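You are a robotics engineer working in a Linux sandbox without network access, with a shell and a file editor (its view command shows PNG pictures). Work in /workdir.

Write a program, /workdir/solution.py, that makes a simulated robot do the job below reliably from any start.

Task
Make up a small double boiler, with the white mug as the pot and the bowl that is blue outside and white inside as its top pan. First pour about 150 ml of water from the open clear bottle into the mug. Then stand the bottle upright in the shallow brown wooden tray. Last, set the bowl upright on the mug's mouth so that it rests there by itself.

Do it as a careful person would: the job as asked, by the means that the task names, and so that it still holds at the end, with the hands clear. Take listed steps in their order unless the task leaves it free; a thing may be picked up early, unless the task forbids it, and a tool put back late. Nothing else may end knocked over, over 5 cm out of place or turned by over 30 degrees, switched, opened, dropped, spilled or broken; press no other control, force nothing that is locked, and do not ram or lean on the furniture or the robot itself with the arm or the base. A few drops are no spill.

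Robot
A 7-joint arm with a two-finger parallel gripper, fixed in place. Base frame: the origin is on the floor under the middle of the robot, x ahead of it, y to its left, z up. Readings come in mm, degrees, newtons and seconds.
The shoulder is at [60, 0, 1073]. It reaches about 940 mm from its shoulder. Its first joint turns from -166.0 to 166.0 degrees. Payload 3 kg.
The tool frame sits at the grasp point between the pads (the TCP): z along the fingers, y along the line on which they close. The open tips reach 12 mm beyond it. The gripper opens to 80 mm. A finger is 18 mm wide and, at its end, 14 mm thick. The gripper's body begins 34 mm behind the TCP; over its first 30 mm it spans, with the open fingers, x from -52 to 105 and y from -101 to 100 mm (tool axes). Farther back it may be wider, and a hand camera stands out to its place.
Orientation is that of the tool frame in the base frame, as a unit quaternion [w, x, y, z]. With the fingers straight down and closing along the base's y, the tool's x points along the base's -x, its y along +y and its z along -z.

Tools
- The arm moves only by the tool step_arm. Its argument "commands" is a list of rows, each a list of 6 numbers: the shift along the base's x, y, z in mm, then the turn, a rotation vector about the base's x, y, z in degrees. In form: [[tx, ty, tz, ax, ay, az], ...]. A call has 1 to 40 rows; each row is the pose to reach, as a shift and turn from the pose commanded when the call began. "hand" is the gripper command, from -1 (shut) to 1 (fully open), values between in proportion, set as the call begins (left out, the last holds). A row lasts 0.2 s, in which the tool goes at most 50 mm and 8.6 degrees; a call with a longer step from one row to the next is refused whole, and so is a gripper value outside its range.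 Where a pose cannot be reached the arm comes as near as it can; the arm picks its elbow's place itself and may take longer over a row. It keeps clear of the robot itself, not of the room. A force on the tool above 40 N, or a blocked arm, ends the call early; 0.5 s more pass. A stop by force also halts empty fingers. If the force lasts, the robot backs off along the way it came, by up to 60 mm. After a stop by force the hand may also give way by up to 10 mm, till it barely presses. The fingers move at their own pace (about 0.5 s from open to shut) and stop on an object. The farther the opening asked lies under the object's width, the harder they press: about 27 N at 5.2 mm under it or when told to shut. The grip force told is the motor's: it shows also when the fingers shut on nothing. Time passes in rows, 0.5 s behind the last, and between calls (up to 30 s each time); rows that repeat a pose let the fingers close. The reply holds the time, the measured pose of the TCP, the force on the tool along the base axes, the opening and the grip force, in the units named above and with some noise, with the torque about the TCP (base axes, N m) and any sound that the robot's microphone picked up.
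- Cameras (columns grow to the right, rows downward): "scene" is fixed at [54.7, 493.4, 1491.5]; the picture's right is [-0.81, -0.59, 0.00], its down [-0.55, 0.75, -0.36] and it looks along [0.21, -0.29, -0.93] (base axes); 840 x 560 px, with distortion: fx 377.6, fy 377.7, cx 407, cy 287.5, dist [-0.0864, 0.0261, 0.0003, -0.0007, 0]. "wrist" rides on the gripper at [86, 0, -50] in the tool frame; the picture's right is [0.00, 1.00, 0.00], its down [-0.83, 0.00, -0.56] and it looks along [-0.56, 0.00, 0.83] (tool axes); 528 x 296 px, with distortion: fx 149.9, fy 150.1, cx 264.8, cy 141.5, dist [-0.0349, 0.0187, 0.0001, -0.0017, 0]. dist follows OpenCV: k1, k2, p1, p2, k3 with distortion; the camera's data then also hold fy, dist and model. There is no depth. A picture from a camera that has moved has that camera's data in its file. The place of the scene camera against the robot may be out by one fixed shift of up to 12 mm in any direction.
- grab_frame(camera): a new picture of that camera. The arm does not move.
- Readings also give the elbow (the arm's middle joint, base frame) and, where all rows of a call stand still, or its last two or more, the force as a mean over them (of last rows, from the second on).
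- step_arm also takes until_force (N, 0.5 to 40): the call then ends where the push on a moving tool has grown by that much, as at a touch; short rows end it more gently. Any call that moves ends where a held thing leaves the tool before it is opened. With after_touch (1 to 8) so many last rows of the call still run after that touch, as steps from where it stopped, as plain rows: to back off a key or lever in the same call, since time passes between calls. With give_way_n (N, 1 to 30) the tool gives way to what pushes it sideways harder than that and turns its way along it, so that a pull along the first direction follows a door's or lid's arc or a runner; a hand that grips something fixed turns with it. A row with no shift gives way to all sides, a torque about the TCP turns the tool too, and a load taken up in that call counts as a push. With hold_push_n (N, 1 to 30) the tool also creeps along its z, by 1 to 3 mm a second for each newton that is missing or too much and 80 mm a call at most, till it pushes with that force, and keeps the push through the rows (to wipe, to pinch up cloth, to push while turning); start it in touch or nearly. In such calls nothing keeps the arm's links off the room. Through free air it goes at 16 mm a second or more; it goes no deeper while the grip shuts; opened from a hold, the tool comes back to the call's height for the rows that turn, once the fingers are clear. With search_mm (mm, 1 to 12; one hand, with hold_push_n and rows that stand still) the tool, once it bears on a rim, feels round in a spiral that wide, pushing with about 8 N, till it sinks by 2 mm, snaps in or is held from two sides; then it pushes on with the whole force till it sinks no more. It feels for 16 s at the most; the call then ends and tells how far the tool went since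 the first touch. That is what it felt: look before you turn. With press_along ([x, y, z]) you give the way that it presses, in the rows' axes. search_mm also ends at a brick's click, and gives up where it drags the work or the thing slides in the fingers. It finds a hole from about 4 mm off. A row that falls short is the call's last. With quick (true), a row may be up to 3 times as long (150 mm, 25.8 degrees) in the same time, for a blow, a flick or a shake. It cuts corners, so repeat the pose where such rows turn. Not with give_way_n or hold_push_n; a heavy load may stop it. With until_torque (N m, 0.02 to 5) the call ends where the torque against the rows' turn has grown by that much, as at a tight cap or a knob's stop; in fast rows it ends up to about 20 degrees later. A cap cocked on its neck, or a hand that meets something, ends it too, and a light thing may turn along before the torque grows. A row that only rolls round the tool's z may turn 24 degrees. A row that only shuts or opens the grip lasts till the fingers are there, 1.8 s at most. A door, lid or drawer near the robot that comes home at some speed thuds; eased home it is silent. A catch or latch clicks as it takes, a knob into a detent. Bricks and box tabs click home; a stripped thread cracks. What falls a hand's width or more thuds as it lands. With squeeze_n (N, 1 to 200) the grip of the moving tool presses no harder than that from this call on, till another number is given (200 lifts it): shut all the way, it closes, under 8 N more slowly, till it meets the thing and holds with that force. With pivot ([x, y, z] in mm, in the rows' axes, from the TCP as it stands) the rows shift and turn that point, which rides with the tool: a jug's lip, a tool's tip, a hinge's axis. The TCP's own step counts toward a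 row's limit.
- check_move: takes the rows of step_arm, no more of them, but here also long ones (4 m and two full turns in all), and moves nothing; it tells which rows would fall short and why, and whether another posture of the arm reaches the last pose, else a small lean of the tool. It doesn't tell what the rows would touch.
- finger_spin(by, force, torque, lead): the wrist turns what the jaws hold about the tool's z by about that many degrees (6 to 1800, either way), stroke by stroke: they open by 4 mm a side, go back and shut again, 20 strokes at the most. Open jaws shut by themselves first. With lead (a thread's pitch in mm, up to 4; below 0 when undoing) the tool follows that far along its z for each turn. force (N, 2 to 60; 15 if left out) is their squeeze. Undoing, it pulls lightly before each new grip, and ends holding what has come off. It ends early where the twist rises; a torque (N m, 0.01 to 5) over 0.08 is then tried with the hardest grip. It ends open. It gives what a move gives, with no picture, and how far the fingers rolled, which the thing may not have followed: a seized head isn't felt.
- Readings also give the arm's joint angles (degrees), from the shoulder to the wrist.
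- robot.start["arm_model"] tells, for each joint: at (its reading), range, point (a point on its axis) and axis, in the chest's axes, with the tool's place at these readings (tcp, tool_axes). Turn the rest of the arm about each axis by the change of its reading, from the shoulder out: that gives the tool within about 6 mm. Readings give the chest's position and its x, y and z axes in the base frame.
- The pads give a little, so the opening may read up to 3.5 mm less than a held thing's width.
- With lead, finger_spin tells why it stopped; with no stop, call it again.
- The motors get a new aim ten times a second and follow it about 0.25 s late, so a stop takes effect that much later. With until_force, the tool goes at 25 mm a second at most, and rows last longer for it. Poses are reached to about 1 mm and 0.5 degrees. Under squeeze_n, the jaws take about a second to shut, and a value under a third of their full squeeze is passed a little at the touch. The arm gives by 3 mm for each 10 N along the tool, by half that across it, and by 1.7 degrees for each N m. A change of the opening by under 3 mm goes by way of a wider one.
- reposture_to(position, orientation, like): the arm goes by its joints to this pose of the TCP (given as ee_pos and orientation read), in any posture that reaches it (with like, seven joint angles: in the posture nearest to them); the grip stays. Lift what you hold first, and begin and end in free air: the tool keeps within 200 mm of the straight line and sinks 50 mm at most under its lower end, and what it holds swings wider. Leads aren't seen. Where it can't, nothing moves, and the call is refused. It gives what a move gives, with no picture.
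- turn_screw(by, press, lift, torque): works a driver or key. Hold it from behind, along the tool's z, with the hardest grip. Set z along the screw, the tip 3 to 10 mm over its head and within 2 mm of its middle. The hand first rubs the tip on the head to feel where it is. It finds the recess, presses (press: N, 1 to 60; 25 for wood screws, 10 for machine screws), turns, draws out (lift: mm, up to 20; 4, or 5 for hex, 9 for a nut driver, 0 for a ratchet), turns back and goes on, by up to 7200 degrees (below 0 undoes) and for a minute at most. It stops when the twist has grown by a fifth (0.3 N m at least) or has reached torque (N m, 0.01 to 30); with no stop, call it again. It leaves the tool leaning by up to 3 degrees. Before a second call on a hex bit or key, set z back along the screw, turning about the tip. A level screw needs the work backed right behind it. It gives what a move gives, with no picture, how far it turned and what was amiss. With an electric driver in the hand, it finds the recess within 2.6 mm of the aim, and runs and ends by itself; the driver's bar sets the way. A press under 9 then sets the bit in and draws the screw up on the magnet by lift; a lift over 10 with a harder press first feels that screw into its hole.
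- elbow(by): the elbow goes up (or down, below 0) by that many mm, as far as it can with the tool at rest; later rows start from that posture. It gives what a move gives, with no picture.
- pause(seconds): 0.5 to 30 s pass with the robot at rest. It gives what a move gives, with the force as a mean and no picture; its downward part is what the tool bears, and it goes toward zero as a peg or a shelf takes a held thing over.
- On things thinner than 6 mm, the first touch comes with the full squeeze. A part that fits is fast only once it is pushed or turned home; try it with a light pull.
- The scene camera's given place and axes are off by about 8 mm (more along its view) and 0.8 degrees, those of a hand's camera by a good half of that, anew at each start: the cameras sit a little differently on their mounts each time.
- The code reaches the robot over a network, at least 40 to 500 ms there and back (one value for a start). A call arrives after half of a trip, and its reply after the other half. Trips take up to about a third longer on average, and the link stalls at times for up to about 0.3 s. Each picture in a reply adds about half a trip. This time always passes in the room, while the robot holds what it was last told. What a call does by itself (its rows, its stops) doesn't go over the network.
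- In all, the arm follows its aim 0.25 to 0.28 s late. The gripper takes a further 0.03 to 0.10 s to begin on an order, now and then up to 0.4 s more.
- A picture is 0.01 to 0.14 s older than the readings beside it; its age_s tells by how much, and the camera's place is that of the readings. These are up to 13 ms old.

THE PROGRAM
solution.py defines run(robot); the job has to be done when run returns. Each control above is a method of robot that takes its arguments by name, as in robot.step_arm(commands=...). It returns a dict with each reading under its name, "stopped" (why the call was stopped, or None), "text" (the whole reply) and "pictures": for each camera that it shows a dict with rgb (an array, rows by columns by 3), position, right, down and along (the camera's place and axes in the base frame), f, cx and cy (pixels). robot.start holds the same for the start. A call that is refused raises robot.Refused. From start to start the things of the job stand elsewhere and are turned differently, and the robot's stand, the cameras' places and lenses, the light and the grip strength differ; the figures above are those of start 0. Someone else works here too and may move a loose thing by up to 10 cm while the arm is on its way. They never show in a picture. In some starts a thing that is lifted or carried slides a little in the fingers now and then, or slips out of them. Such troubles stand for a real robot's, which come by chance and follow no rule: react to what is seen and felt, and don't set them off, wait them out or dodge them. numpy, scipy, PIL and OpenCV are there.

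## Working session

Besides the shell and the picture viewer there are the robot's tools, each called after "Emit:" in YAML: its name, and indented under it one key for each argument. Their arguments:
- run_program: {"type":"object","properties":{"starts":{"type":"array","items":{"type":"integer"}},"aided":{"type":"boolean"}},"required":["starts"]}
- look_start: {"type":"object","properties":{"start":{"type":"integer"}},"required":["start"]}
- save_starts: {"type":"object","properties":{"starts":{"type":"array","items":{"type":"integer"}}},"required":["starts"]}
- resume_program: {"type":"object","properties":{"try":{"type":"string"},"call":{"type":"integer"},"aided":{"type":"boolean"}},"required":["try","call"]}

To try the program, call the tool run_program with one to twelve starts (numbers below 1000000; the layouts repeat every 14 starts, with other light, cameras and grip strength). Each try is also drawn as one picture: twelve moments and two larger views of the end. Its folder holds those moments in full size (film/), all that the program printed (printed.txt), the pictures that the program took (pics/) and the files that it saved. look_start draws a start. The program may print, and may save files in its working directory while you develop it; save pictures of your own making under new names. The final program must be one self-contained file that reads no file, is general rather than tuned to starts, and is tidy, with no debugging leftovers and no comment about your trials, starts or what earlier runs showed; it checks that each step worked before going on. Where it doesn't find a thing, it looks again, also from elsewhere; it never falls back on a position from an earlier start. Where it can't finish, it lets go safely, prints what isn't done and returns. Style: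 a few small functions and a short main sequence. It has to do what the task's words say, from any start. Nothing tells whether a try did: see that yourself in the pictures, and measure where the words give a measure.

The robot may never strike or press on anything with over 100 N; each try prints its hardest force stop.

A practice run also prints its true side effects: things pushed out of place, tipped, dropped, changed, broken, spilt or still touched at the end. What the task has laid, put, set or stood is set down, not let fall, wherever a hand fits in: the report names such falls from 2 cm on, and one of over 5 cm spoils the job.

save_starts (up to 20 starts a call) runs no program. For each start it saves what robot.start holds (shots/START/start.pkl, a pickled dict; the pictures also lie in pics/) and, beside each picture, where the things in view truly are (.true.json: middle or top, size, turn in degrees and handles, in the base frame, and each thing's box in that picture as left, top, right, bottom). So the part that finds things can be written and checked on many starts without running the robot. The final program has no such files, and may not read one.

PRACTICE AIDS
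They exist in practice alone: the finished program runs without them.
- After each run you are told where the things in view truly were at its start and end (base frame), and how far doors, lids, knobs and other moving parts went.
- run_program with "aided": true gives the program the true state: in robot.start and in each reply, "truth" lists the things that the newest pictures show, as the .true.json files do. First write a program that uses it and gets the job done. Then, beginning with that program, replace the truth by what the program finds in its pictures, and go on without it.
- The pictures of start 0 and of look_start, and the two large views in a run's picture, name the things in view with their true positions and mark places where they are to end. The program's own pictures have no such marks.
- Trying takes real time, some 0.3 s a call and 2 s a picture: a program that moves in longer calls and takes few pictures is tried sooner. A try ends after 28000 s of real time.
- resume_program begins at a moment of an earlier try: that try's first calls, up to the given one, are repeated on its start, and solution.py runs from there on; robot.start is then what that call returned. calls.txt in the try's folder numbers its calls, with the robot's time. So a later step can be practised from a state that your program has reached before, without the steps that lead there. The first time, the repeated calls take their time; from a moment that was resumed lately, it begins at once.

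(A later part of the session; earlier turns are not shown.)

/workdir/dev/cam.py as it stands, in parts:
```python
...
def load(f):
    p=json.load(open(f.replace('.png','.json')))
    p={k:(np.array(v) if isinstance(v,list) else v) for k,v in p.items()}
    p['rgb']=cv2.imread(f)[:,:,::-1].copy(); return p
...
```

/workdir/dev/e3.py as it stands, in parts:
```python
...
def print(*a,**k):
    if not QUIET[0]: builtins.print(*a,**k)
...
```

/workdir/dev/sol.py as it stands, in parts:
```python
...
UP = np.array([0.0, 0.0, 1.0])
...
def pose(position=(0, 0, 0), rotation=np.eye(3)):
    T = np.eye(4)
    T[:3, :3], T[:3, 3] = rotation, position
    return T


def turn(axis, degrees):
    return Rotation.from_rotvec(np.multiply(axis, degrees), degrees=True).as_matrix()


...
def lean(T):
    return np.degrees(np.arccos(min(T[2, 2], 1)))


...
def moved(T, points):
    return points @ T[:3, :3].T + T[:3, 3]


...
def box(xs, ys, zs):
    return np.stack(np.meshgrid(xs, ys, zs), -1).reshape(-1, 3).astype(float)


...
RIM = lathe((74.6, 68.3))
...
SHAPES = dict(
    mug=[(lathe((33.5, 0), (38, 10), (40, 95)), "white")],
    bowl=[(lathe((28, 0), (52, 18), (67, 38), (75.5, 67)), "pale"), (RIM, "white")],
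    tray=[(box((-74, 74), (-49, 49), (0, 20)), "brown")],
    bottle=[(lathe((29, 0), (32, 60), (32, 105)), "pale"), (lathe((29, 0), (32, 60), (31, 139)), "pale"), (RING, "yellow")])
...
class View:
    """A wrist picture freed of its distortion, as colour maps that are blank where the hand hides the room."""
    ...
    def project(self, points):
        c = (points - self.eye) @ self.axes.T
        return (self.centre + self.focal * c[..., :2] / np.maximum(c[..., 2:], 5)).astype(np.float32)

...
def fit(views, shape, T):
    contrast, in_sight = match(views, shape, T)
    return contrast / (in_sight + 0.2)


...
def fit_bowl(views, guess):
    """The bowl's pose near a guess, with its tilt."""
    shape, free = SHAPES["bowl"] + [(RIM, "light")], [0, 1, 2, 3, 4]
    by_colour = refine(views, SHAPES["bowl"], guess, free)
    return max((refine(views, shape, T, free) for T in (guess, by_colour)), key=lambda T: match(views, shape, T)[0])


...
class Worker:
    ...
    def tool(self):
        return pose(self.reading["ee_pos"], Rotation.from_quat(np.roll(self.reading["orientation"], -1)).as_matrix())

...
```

```bash
cd /workdir/dev; cat > t_bowl4.py <<'EOF'
import pickle,glob,sys,time
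from sol import *
np.set_printoptions(precision=1,suppress=True,linewidth=200)
BODY=SHAPES['bowl'][0][0]
def wall_score(view,blue,T):
    canvas=np.zeros(blue.shape,np.uint8)
    for points,value in ((BODY,1),(RIM,0)):
        cv2.fillConvexPoly(canvas,(16*cv2.convexHull(view.project(moved(T,points)))).astype(np.int32),value,shift=4)
    return cv2.mean(blue,canvas)[0]*cv2.countNonZero(canvas)
def fit4(view, guess):
    blue=np.nan_to_num(view.maps['blue']-0.4); pivot=view.tool
    def varied(x): return pivot @ pose(x[2] * UP, turn([x[0], x[1], 0], 1)) @ inv(pivot) @ guess
    score=lambda x: -wall_score(view,blue,varied(x))
    x=min(box(range(-30,31,10),range(-30,31,10),(0,10)),key=score)
    for st in (5,-2): x=minimize(score,x,method='Nelder-Mead',options=dict(initial_simplex=x+st*np.eye(4)[:,1:],xatol=0.2,fatol=1)).x
    A=varied(x); return A,fit_bowl([view],A),x,-score(x)
if __name__=='__main__':
  E=[]
  for f in sorted(glob.glob(f'../runs/{sys.argv[1]}/log.pkl')):
    L=pickle.load(open(f,'rb')); first=None; prevheld=None
    for i,e in enumerate(L):
        t=e['truth'].get('bowl')
        if e['held']=='bowl' and prevheld!='bowl': first=e['grasp']
        prevheld=e['held']
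        if e['held']!='bowl': continue
        v=View(e['pic'],e['tool'],e['width'],e['mount']); t0=time.time()
        A,T,x,sc=fit4(v,v.tool@first)
        ea,et=moved(A,34*UP)-t['centre'],moved(T,34*UP)-t['centre']; E.append([norm(ea),norm(et),abs(lean(A)-t['tilt']),abs(lean(T)-t['tilt'])])
        if max(E[-1][:2])>6 or max(E[-1][2:])>3: print(f[8:-8],i,'x',x,round(sc),'err',ea,et,f"lean {lean(A):.1f} {lean(T):.1f} true {t['tilt']} fit {fit([v],SHAPES['bowl'],T):.2f} {time.time()-t0:.1f}s")
  E=np.array(E); print(len(E),np.percentile(E,[50,90,100],axis=0))
EOF
(python t_bowl4.py '012*' > /tmp/b1.txt &) ; python t_bowl4.py '013*' > /tmp/b2.txt; sleep 5; cat /tmp/b1.txt /tmp/b2.txt
```

```text
012_start20 24 x [ 6.6 -8.7 -8.8] 2212 err [-1.   5.3 15.9] [-2.9  5.  14.8] lean 10.7 9.4 true 3 fit 0.22 1.8s
012_start20 25 x [ 7.7 -3.9 -4. ] 2408 err [ 1.9  2.  14.7] [ 1.9  3.2 13.9] lean 7.9 7.4 true 2 fit 0.19 1.4s
012_start20 26 x [ 9.  -4.2 -3.4] 2293 err [ 2.   1.4 15.2] [ 2.3  2.7 12.4] lean 10.5 8.8 true 2 fit 0.19 1.1s
012_start20 31 x [-4.2 -5.5 -5.5] 2765 err [ 5.1  2.7 12.1] [ 5.3  1.6 15.6] lean 4.3 3.6 true 8 fit 0.22 1.2s
012_start20 32 x [-5.  -8.7 -7.9] 2400 err [ 7.3  2.  16. ] [ 6.5  3.5 15.5] lean 10.3 10.4 true 0 fit 0.24 1.3s
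012_start20 33 x [-4.9 -8.1 -7.2] 2315 err [ 6.6  2.  14.3] [ 6.5  1.  14.9] lean 9.9 9.7 true 0 fit 0.20 1.1s
012_start20 39 x [ 3.8 -9.2  1.9] 1222 err [ 4.4  7.5 10. ] [3.3 8.2 8.6] lean 9.3 8.6 true 2 fit 0.16 1.0s
012_start20 40 x [ 2.8 -9.   1.1] 1161 err [4.3 8.2 9. ] [-1.5 10.1  8.5] lean 8.6 7.4 true 1 fit 0.23 1.0s
012_start20 45 x [ -1.9  -4.1 -10.7] 3803 err [ 3.6  3.3 10.9] [7.6 4.2 7. ] lean 6.6 9.7 true 8 fit 0.24 1.1s
012_start20 46 x [ -2.3  -6.6 -13.7] 3416 err [ 6.4  1.3 14.3] [ 6.2  2.1 13.6] lean 9.6 9.5 true 0 fit 0.24 1.1s
012_start20 47 x [ -2.4  -7.6 -14.8] 3297 err [ 7.3  1.2 15.4] [ 7.6  1.3 15.3] lean 10.3 10.4 true 0 fit 0.22 1.1s
012_start20 52 x [ 0.3 -4.1 -9.7] 2662 err [-1.9  5.9  7.5] [ 1.4  3.  -0.3] lean 10.0 9.0 true 8 fit 0.36 1.3s
012_start20 53 x [ 0.3 -3.2 -9.2] 2460 err [-2.2  5.5  5.4] [ 2.2  2.2 -0.9] lean 3.5 0.4 true 1 fit 0.33 1.1s
012_start20 54 x [ 0.2 -3.1 -9. ] 2322 err [-2.7  6.4  5.4] [-0.5  3.8  0.1] lean 3.3 0.7 true 1 fit 0.32 1.3s
012_start21 24 x [  5.1 -14.8 -12. ] 590 err [ -7.6 -10.4  17.4] [-4.7 -6.8 21.6] lean 14.8 15.8 true 2 fit 0.27 1.1s
012_start21 25 x [  3.3 -15.9 -13.6] 857 err [ -8.9 -10.6  17.2] [-7.1  7.2 -3.3] lean 15.7 1.2 true 1 fit 0.50 1.3s
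012_start21 26 x [  3.7 -15.  -12.4] 783 err [-8.9 -9.7 16.4] [-3.5 -6.8  9.5] lean 14.5 13.6 true 2 fit 0.36 1.1s
012_start24 33 x [  8.5 -10.  -13. ] 2361 err [-4.8  4.5 21.5] [-6.   4.7 20.1] lean 12.6 11.4 true 2 fit 0.23 1.2s
012_start24 34 x [  7.4  -6.9 -10.4] 2315 err [-1.6  3.8 18.1] [-0.2  4.4 17.2] lean 10.7 10.8 true 1 fit 0.19 1.5s
012_start24 35 x [  7.8  -8.4 -11.7] 2237 err [-2.2  4.8 19.6] [-0.2  4.9 17.3] lean 11.8 11.0 true 1 fit 0.20 1.3s
012_start24 40 x [-2.6 -5.6 -7.2] 2474 err [5.4 4.  8. ] [2.1 0.7 0.6] lean 10.7 10.1 true 10 fit 0.52 1.4s
012_start24 41 x [-3.1 -6.4 -7.2] 2198 err [6.8 3.8 8.8] [8.3 2.3 8.4] lean 7.2 7.6 true 1 fit 0.21 1.3s
012_start24 42 x [-3.1 -7.5 -8. ] 2063 err [ 7.7  3.5 10.4] [1.  3.3 0.5] lean 7.8 0.5 true 0 fit 0.50 1.3s
012_start25 24 x [  5.  -11.7   1.2] 1487 err [5.5 5.5 9.4] [3.4 7.  6.7] lean 12.2 9.8 true 4 fit 0.22 1.3s
012_start25 33 x [-32.6  -6.6   0.4] 4087 err [7.7 1.4 6.1] [ 1.4  0.6 -0.1] lean 32.7 35.5 true 36 fit 0.61 1.3s
012_start25 34 x [-28.6  -6.5   2.4] 3627 err [ 7.5 -4.8  9.3] [ 6.1 -4.9 -4.3] lean 22.5 27.4 true 28 fit 0.50 1.3s
012_start25 39 x [-17.3  -7.7  18. ] 1993 err [10.1  2.2  4.6] [ 5.1 -0.5 -4.9] lean 18.0 18.7 true 20 fit 0.56 1.0s
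012_start25 40 x [-17.3 -14.2   7.7] 1608 err [ 8.3  4.1 13.2] [0.9 0.2 0.8] lean 30.1 21.7 true 22 fit 0.58 1.0s
012_start25 41 x [-19.7 -16.5   3.1] 1574 err [ 8.  7. 16.] [ 7.5 -2.8 -5.5] lean 38.5 26.8 true 27 fit 0.47 1.6s
012_start25 46 x [ 1.6 -2.3 -3.9] 3059 err [3.8 1.8 4.8] [2.5 0.9 0.1] lean 7.2 7.3 true 7 fit 0.32 0.9s
012_start26 24 x [  3.   -8.9 -10.7] 2118 err [ 1.1  8.7 12.9] [1.3 8.4 8.3] lean 9.1 6.9 true 1 fit 0.21 1.5s
012_start26 25 x [ 4.5 -7.   7.4] 704 err [ 5.2 -0.2  6.3] [ 3.  -0.5  0.1] lean 7.5 2.9 true 2 fit 0.27 1.1s
012_start26 26 x [ 5.  -5.8  8.1] 854 err [ 3.8 -0.9  5.4] [ 2.   0.2 -0.3] lean 3.6 1.0 true 1 fit 0.29 1.2s
012_start27 31 x [  8.3 -13.8  -1.8] 560 err [-8.4 -4.5 17.4] [-8.3 -1.2 18.5] lean 15.8 16.7 true 3 fit 0.28 1.0s
012_start27 32 x [  8.9 -10.7   0.5] 746 err [-7.  -3.  14.8] [ 1.6 -4.3  4.4] lean 12.1 4.2 true 1 fit 0.39 1.0s
012_start27 33 x [  8.7 -10.9   0.8] 682 err [-6.7 -3.3 14.9] [ 1.1 -2.3  0.1] lean 12.2 1.2 true 1 fit 0.45 1.3s
012_start27 38 x [-3.5 -6.7 -5.9] 1670 err [ 2.8  3.  13. ] [ 3.3  2.6 12.9] lean 20.2 20.4 true 12 fit 0.24 1.2s
012_start27 39 x [-3.1 -3.7 -3.2] 1937 err [2.1 4.8 8.3] [0.1 1.7 0.2] lean 7.2 0.8 true 1 fit 0.44 1.5s
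012_start27 40 x [-3.3 -4.8 -4.9] 1914 err [2.4 4.9 9.3] [-0.3  1.6 -0.5] lean 7.6 0.2 true 1 fit 0.49 1.3s
012_start27 45 x [-5.8 -1.9 -5.9] 2363 err [ 2.5  0.2 10.1] [ 0.6 -0.5  6. ] lean 17.8 17.2 true 16 fit 0.24 1.1s
012_start27 46 x [ -7.9  -6.8 -11.1] 2107 err [ 1.8  1.8 17.6] [ 2.1  3.4 16.5] lean 11.6 11.5 true 1 fit 0.22 1.2s
012_start27 47 x [ -7.   -6.6 -10.9] 2109 err [ 1.6  2.  16.4] [ 2.1  2.1 17.1] lean 10.7 11.1 true 1 fit 0.19 1.0s
012_start27 52 x [-2.5 -7.2 -2.6] 1018 err [5.2 3.4 5.1] [ 2.6 -1.1  0.8] lean 11.4 10.3 true 11 fit 0.28 0.8s
012_start27 53 x [-3.6 -9.6 -2.9] 1006 err [3.5 6.  7.7] [ 2.1 -4.2  2.4] lean 8.6 0.8 true 1 fit 0.44 1.2s
012_start27 54 x [ -3.  -10.2  -5.3] 966 err [4.6 5.7 8.2] [ 3.6 -2.8  1.7] lean 8.2 0.9 true 1 fit 0.47 1.3s
012_start27 59 x [  4.7  -3.6 -13.8] 2495 err [ 4.3 -3.4  5. ] [-0.2  0.1  0.1] lean 8.9 12.0 true 12 fit 0.59 1.2s
012_start27 60 x [  5.6  -8.6 -19.5] 1989 err [ 9.7 -3.1 11.2] [ 8.9 -4.  11.5] lean 8.1 8.7 true 2 fit 0.23 1.2s
012_start27 61 x [ 25.1  -7.7 -24.1] 2722 err [11.3 -5.5 14.2] [  7.2 -12.5  13.7] lean 19.5 20.5 true 20 fit 0.40 1.2s
51 [[13.4 10.2  7.3  1.4]
 [19.8 17.7 11.2 10.4]
 [22.4 23.2 14.7 13.8]]
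013_start20 7 x [  5.6 -10.1  -9.6] 1918 err [-3.7  6.6 15.6] [-3.3  2.6  1.2] lean 11.0 1.0 true 2 fit 0.51 1.2s
013_start20 8 x [ 5.1 -9.7 -9.8] 1910 err [-3.7  6.1 14.6] [-2.2  5.4 11.3] lean 10.9 8.8 true 2 fit 0.18 1.1s
013_start20 9 x [ 4.5 -9.2 -9.4] 1595 err [ 1.   6.6 13.7] [ 1.3  6.7 13.2] lean 8.9 9.0 true 0 fit 0.20 1.3s
013_start20 10 x [ 5.6 -8.3 -8.7] 1661 err [ 0.7  6.5 13.1] [ 0.7  6.7 12.5] lean 9.1 8.9 true 3 fit 0.21 1.1s
013_start20 13 x [ 1.9 -5.1 -6.1] 1240 err [-2.   6.3  5.7] [-0.6  4.4  0.6] lean 11.2 8.9 true 11 fit 0.21 1.0s
013_start20 14 x [ 1.8 -6.  -6.5] 1459 err [-1.2  6.5  6.2] [-3.9  8.7  5.6] lean 12.2 10.3 true 12 fit 0.16 1.2s
013_start20 15 x [ 5.2 -7.8  0.9] 1247 err [ 2.7  4.9 12.7] [ 2.2  5.6 10.2] lean 7.9 6.6 true 1 fit 0.24 1.3s
013_start20 16 x [ 5.9 -8.4 -0.4] 1268 err [ 1.7  6.7 14. ] [-5.2  7.3  0. ] lean 9.8 1.9 true 3 fit 0.31 1.2s
013_start20 19 x [ 8.2 -9.1 -4.4] 1585 err [ 2.   5.3 15. ] [ 2.7  5.3 14.3] lean 15.5 15.3 true 11 fit 0.28 0.9s
013_start20 20 x [-1.7 -9.3 -5.8] 1704 err [-0.1  5.8 13.6] [ 0.6  6.9 11.4] lean 5.6 4.7 true 6 fit 0.23 1.2s
013_start20 21 x [ -0.8 -12.7  -8.2] 1368 err [ 2.8  4.4 18.9] [ 1.6  4.3 18.4] lean 15.9 14.9 true 6 fit 0.22 0.9s
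013_start20 22 x [  1.9 -12.4  -8.6] 1488 err [ 2.7  5.3 19.4] [ 2.7  5.8 19. ] lean 12.4 12.4 true 1 fit 0.25 1.2s
013_start20 25 x [  6.8 -11.4 -10.8] 1862 err [ 2.7  5.4 19.2] [ 3.4  4.9 17.6] lean 11.9 11.1 true 0 fit 0.30 1.0s
013_start20 26 x [ -1.5 -12.5 -13.7] 1944 err [ 1.4  4.9 20.8] [ 2.4  5.9 18.4] lean 11.3 11.5 true 8 fit 0.22 1.0s
013_start20 27 x [ -1.2 -11.  -11.4] 1922 err [-0.8  4.7 19.5] [-0.2  4.2 20.1] lean 11.3 11.6 true 3 fit 0.26 1.4s
013_start20 28 x [  0.6  -8.1 -10.2] 2315 err [-2.1  4.8 18.5] [-1.1  4.6 17.8] lean 11.1 11.0 true 3 fit 0.24 1.0s
013_start20 31 x [ 4.3 -6.9 -7.6] 3167 err [-2.2  6.5 10.6] [-0.4  6.5 10. ] lean 11.5 11.3 true 10 fit 0.24 1.3s
013_start20 32 x [ 3.6 -6.8 -8.1] 3268 err [-1.8  6.7 10.1] [-2.3  7.  10. ] lean 11.4 11.2 true 11 fit 0.23 1.2s
013_start20 33 x [  4.7  -9.9 -11.1] 2926 err [ 0.5  6.9 15.2] [ 0.3  7.  14. ] lean 9.9 9.1 true 1 fit 0.22 1.0s
013_start20 34 x [  5.2  -9.8 -10.8] 2999 err [ 0.2  7.9 15.2] [-0.2  8.1 15.2] lean 10.2 10.1 true 3 fit 0.24 1.1s
013_start20 37 x [ 4.6 -7.5 -9.2] 2952 err [-0.2  6.4 12.6] [-2.7  7.6 11.8] lean 10.2 9.0 true 8 fit 0.22 1.0s
013_start20 38 x [ 4.6 -5.6 -7.3] 3139 err [-0.   5.  10.3] [0.8 5.  8.5] lean 10.1 8.8 true 8 fit 0.21 1.2s
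013_start20 39 x [ 4.8 -7.6 -9.5] 3147 err [-0.8  5.9 14. ] [-1.1  6.5 14.1] lean 9.1 9.4 true 1 fit 0.26 1.3s
013_start20 40 x [ 6.1 -8.1 -9.7] 3365 err [-1.1  5.5 14.9] [ 0.1  5.3 15.3] lean 10.0 10.4 true 3 fit 0.28 1.0s
013_start20 43 x [ 2.2 -4.7 -2.4] 2587 err [0.1 5.5 4.1] [ 1.4  2.8 -0.5] lean 9.3 8.2 true 9 fit 0.26 1.5s
013_start20 44 x [ 2.4 -4.3 -2.6] 2674 err [-0.4  4.9  4.4] [ 1.4  2.2 -0.3] lean 10.1 9.0 true 10 fit 0.27 1.4s
013_start20 45 x [ 1.3 -5.9 -4.3] 2338 err [1.  6.4 5.1] [-2.6  4.8  0.9] lean 4.1 0.6 true 1 fit 0.24 1.5s
013_start20 46 x [ 7.6 -3.9 -3.8] 2556 err [1.1 6.1 4.6] [-6.8  7.5  1. ] lean 7.7 5.1 true 8 fit 0.23 1.4s
013_start20 47 x [10.4 -4.4 -4.2] 2677 err [0.9 5.5 6.8] [-0.   4.6  4.2] lean 7.8 5.9 true 5 fit 0.22 1.1s
013_start20 48 x [10.7 -3.9 -4.1] 2787 err [0.5 5.4 5.9] [0.7 4.1 5.2] lean 8.1 7.7 true 6 fit 0.22 0.9s
013_start20 49 x [10.8 -4.9 -5.7] 2777 err [0.5 5.6 7.6] [-0.5  5.5  7.2] lean 7.7 7.1 true 3 fit 0.23 1.0s
013_start20 50 x [11.  -5.1 -5.8] 2834 err [1.2 5.6 8.6] [1.3 5.6 7.5] lean 8.3 7.6 true 4 fit 0.23 0.8s
013_start20 53 x [ 4.5 -1.7 -2.4] 2397 err [0.4 5.9 1.8] [1.2 2.5 0.3] lean 8.5 8.4 true 9 fit 0.23 1.0s
013_start20 54 x [ 4.7 -2.5 -3.4] 2653 err [-0.2  6.7  2.3] [ 3.1  0.9 -0.3] lean 8.7 8.8 true 9 fit 0.22 1.0s
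013_start20 55 x [ 4.8 -2.6 -2.8] 2909 err [-0.6  6.4  2.2] [ 0.5  3.2 -0.5] lean 2.7 0.7 true 2 fit 0.31 1.2s
013_start20 56 x [ 9.  -3.1 -5.1] 3411 err [-1.1  7.3  5.4] [-4.8  4.8  0.2] lean 6.4 3.8 true 6 fit 0.31 1.5s
013_start20 57 x [ 9.6 -3.4 -5.4] 3465 err [-0.5  6.6  6.6] [-1.3  5.5  6.5] lean 5.2 4.7 true 2 fit 0.22 1.1s
013_start20 58 x [ 9.9 -1.9 -5.7] 4007 err [-1.1  6.3  6.8] [-3.9  5.4  6.3] lean 4.3 3.1 true 3 fit 0.25 1.0s
013_start20 61 x [-0.5 -5.4 -4.2] 571 err [-0.2  6.8  3.3] [ 0.6  2.9 -0.6] lean 7.9 8.8 true 9 fit 0.33 1.1s
013_start20 62 x [-4.  -7.  -3.8] 763 err [1.8 7.8 5.8] [ 0.7  3.6 -0.1] lean 3.5 2.6 true 4 fit 0.34 1.0s
013_start20 63 x [ -2.3 -12.6  -9.1] 606 err [ 5. 10. 14.] [ 4.3  7.7 11.9] lean 12.5 11.2 true 2 fit 0.19 1.1s
013_start20 64 x [ -2.9 -13.1  -9.2] 620 err [ 4.6 11.4 13.2] [1.9 9.7 7.7] lean 12.8 9.0 true 1 fit 0.22 1.2s
013_start20 67 x [  3.3 -12.1  -8.8] 599 err [ 5.3  8.8 13.1] [ 3.6  7.8 -3.2] lean 12.4 5.4 true 1 fit 0.25 1.2s
013_start20 68 x [ -2.3 -11.4  -9.7] 903 err [ 5.3  8.  12.9] [ 5.1  5.  12.4] lean 11.7 10.7 true 7 fit 0.22 1.1s
013_start20 69 x [-4.1 -5.4 -5.9] 864 err [0.  5.7 6.3] [ 0.8  3.1 -0.3] lean 4.6 0.5 true 1 fit 0.35 1.2s
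013_start20 70 x [-3.  -8.3 -7.9] 908 err [1.5 7.7 8.7] [0.3 7.3 6.7] lean 7.1 5.8 true 2 fit 0.24 1.2s
013_start20 73 x [ 1.3 -7.1 -5.8] 3037 err [-1.7  6.9  6.1] [-2.4  6.4  4.8] lean 11.6 11.3 true 12 fit 0.22 1.1s
013_start20 75 x [-18.7  -5.1  -3.3] 3536 err [4.6 4.8 3.9] [ 2.3  1.6 -0.8] lean 15.9 18.6 true 18 fit 0.37 1.1s
013_start20 76 x [-14.3  -4.8  -4.6] 3374 err [2.6 4.9 4.2] [ 3.   2.7 -0.5] lean 11.1 13.3 true 13 fit 0.29 0.9s
013_start20 77 x [-14.7  -5.7  -5.4] 3293 err [1.9 5.4 4.2] [-5.8  6.5  2.3] lean 8.8 11.1 true 10 fit 0.24 1.0s
013_start20 79 x [-12.9  -7.   -5.4] 2870 err [1.9 4.6 3.7] [ 1.4  1.8 -0.9] lean 5.3 5.8 true 5 fit 0.24 1.5s
013_start20 80 x [-13.   -5.3  -4.4] 3157 err [1.7 5.  2.9] [ 2.7  1.8 -0.3] lean 4.7 5.3 true 5 fit 0.23 1.4s
013_start20 83 x [ 2.7 -4.9 -3.8] 3676 err [2.1 4.9 6.6] [1.9 4.4 5. ] lean 3.2 2.9 true 3 fit 0.19 1.0s
013_start20 84 x [-5.  -4.6 -3.9] 3886 err [2.9 3.7 6. ] [0.5 0.5 5.8] lean 8.5 8.2 true 10 fit 0.22 1.2s
013_start20 85 x [-9.9 -5.4 -3.5] 4176 err [3.7 5.1 6.7] [1.9 2.7 0.1] lean 6.1 8.9 true 8 fit 0.31 1.3s
013_start20 86 x [-1.8 -5.7 -6.9] 4563 err [1.5 5.8 7. ] [0.3 2.3 1.7] lean 13.0 10.1 true 10 fit 0.22 1.3s
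013_start20 87 x [ 2.1 -8.  -9.5] 4401 err [-1.8  5.4 10.6] [ 0.1 -3.   6.7] lean 27.4 24.8 true 21 fit 0.17 1.0s
013_start20 88 x [  5.2  -7.6 -10.3] 4708 err [-2.2  5.4 10.5] [-3.7  4.2  7.1] lean 29.7 27.8 true 24 fit 0.17 1.3s
013_start20 89 x [  5.6  -8.  -10.5] 4507 err [-2.   4.9 11.3] [-4.   0.4  4.4] lean 28.9 24.3 true 21 fit 0.18 1.1s
013_start20 90 x [  5.7  -8.1 -10.7] 4508 err [-1.8  4.9 11.6] [-1.8  2.6 11.6] lean 28.9 29.0 true 21 fit 0.18 0.9s
62 [[10.8  9.1  3.1  1.8]
 [18.  17.1  9.   8.3]
 [21.4 20.5 11.9 11.4]]
```

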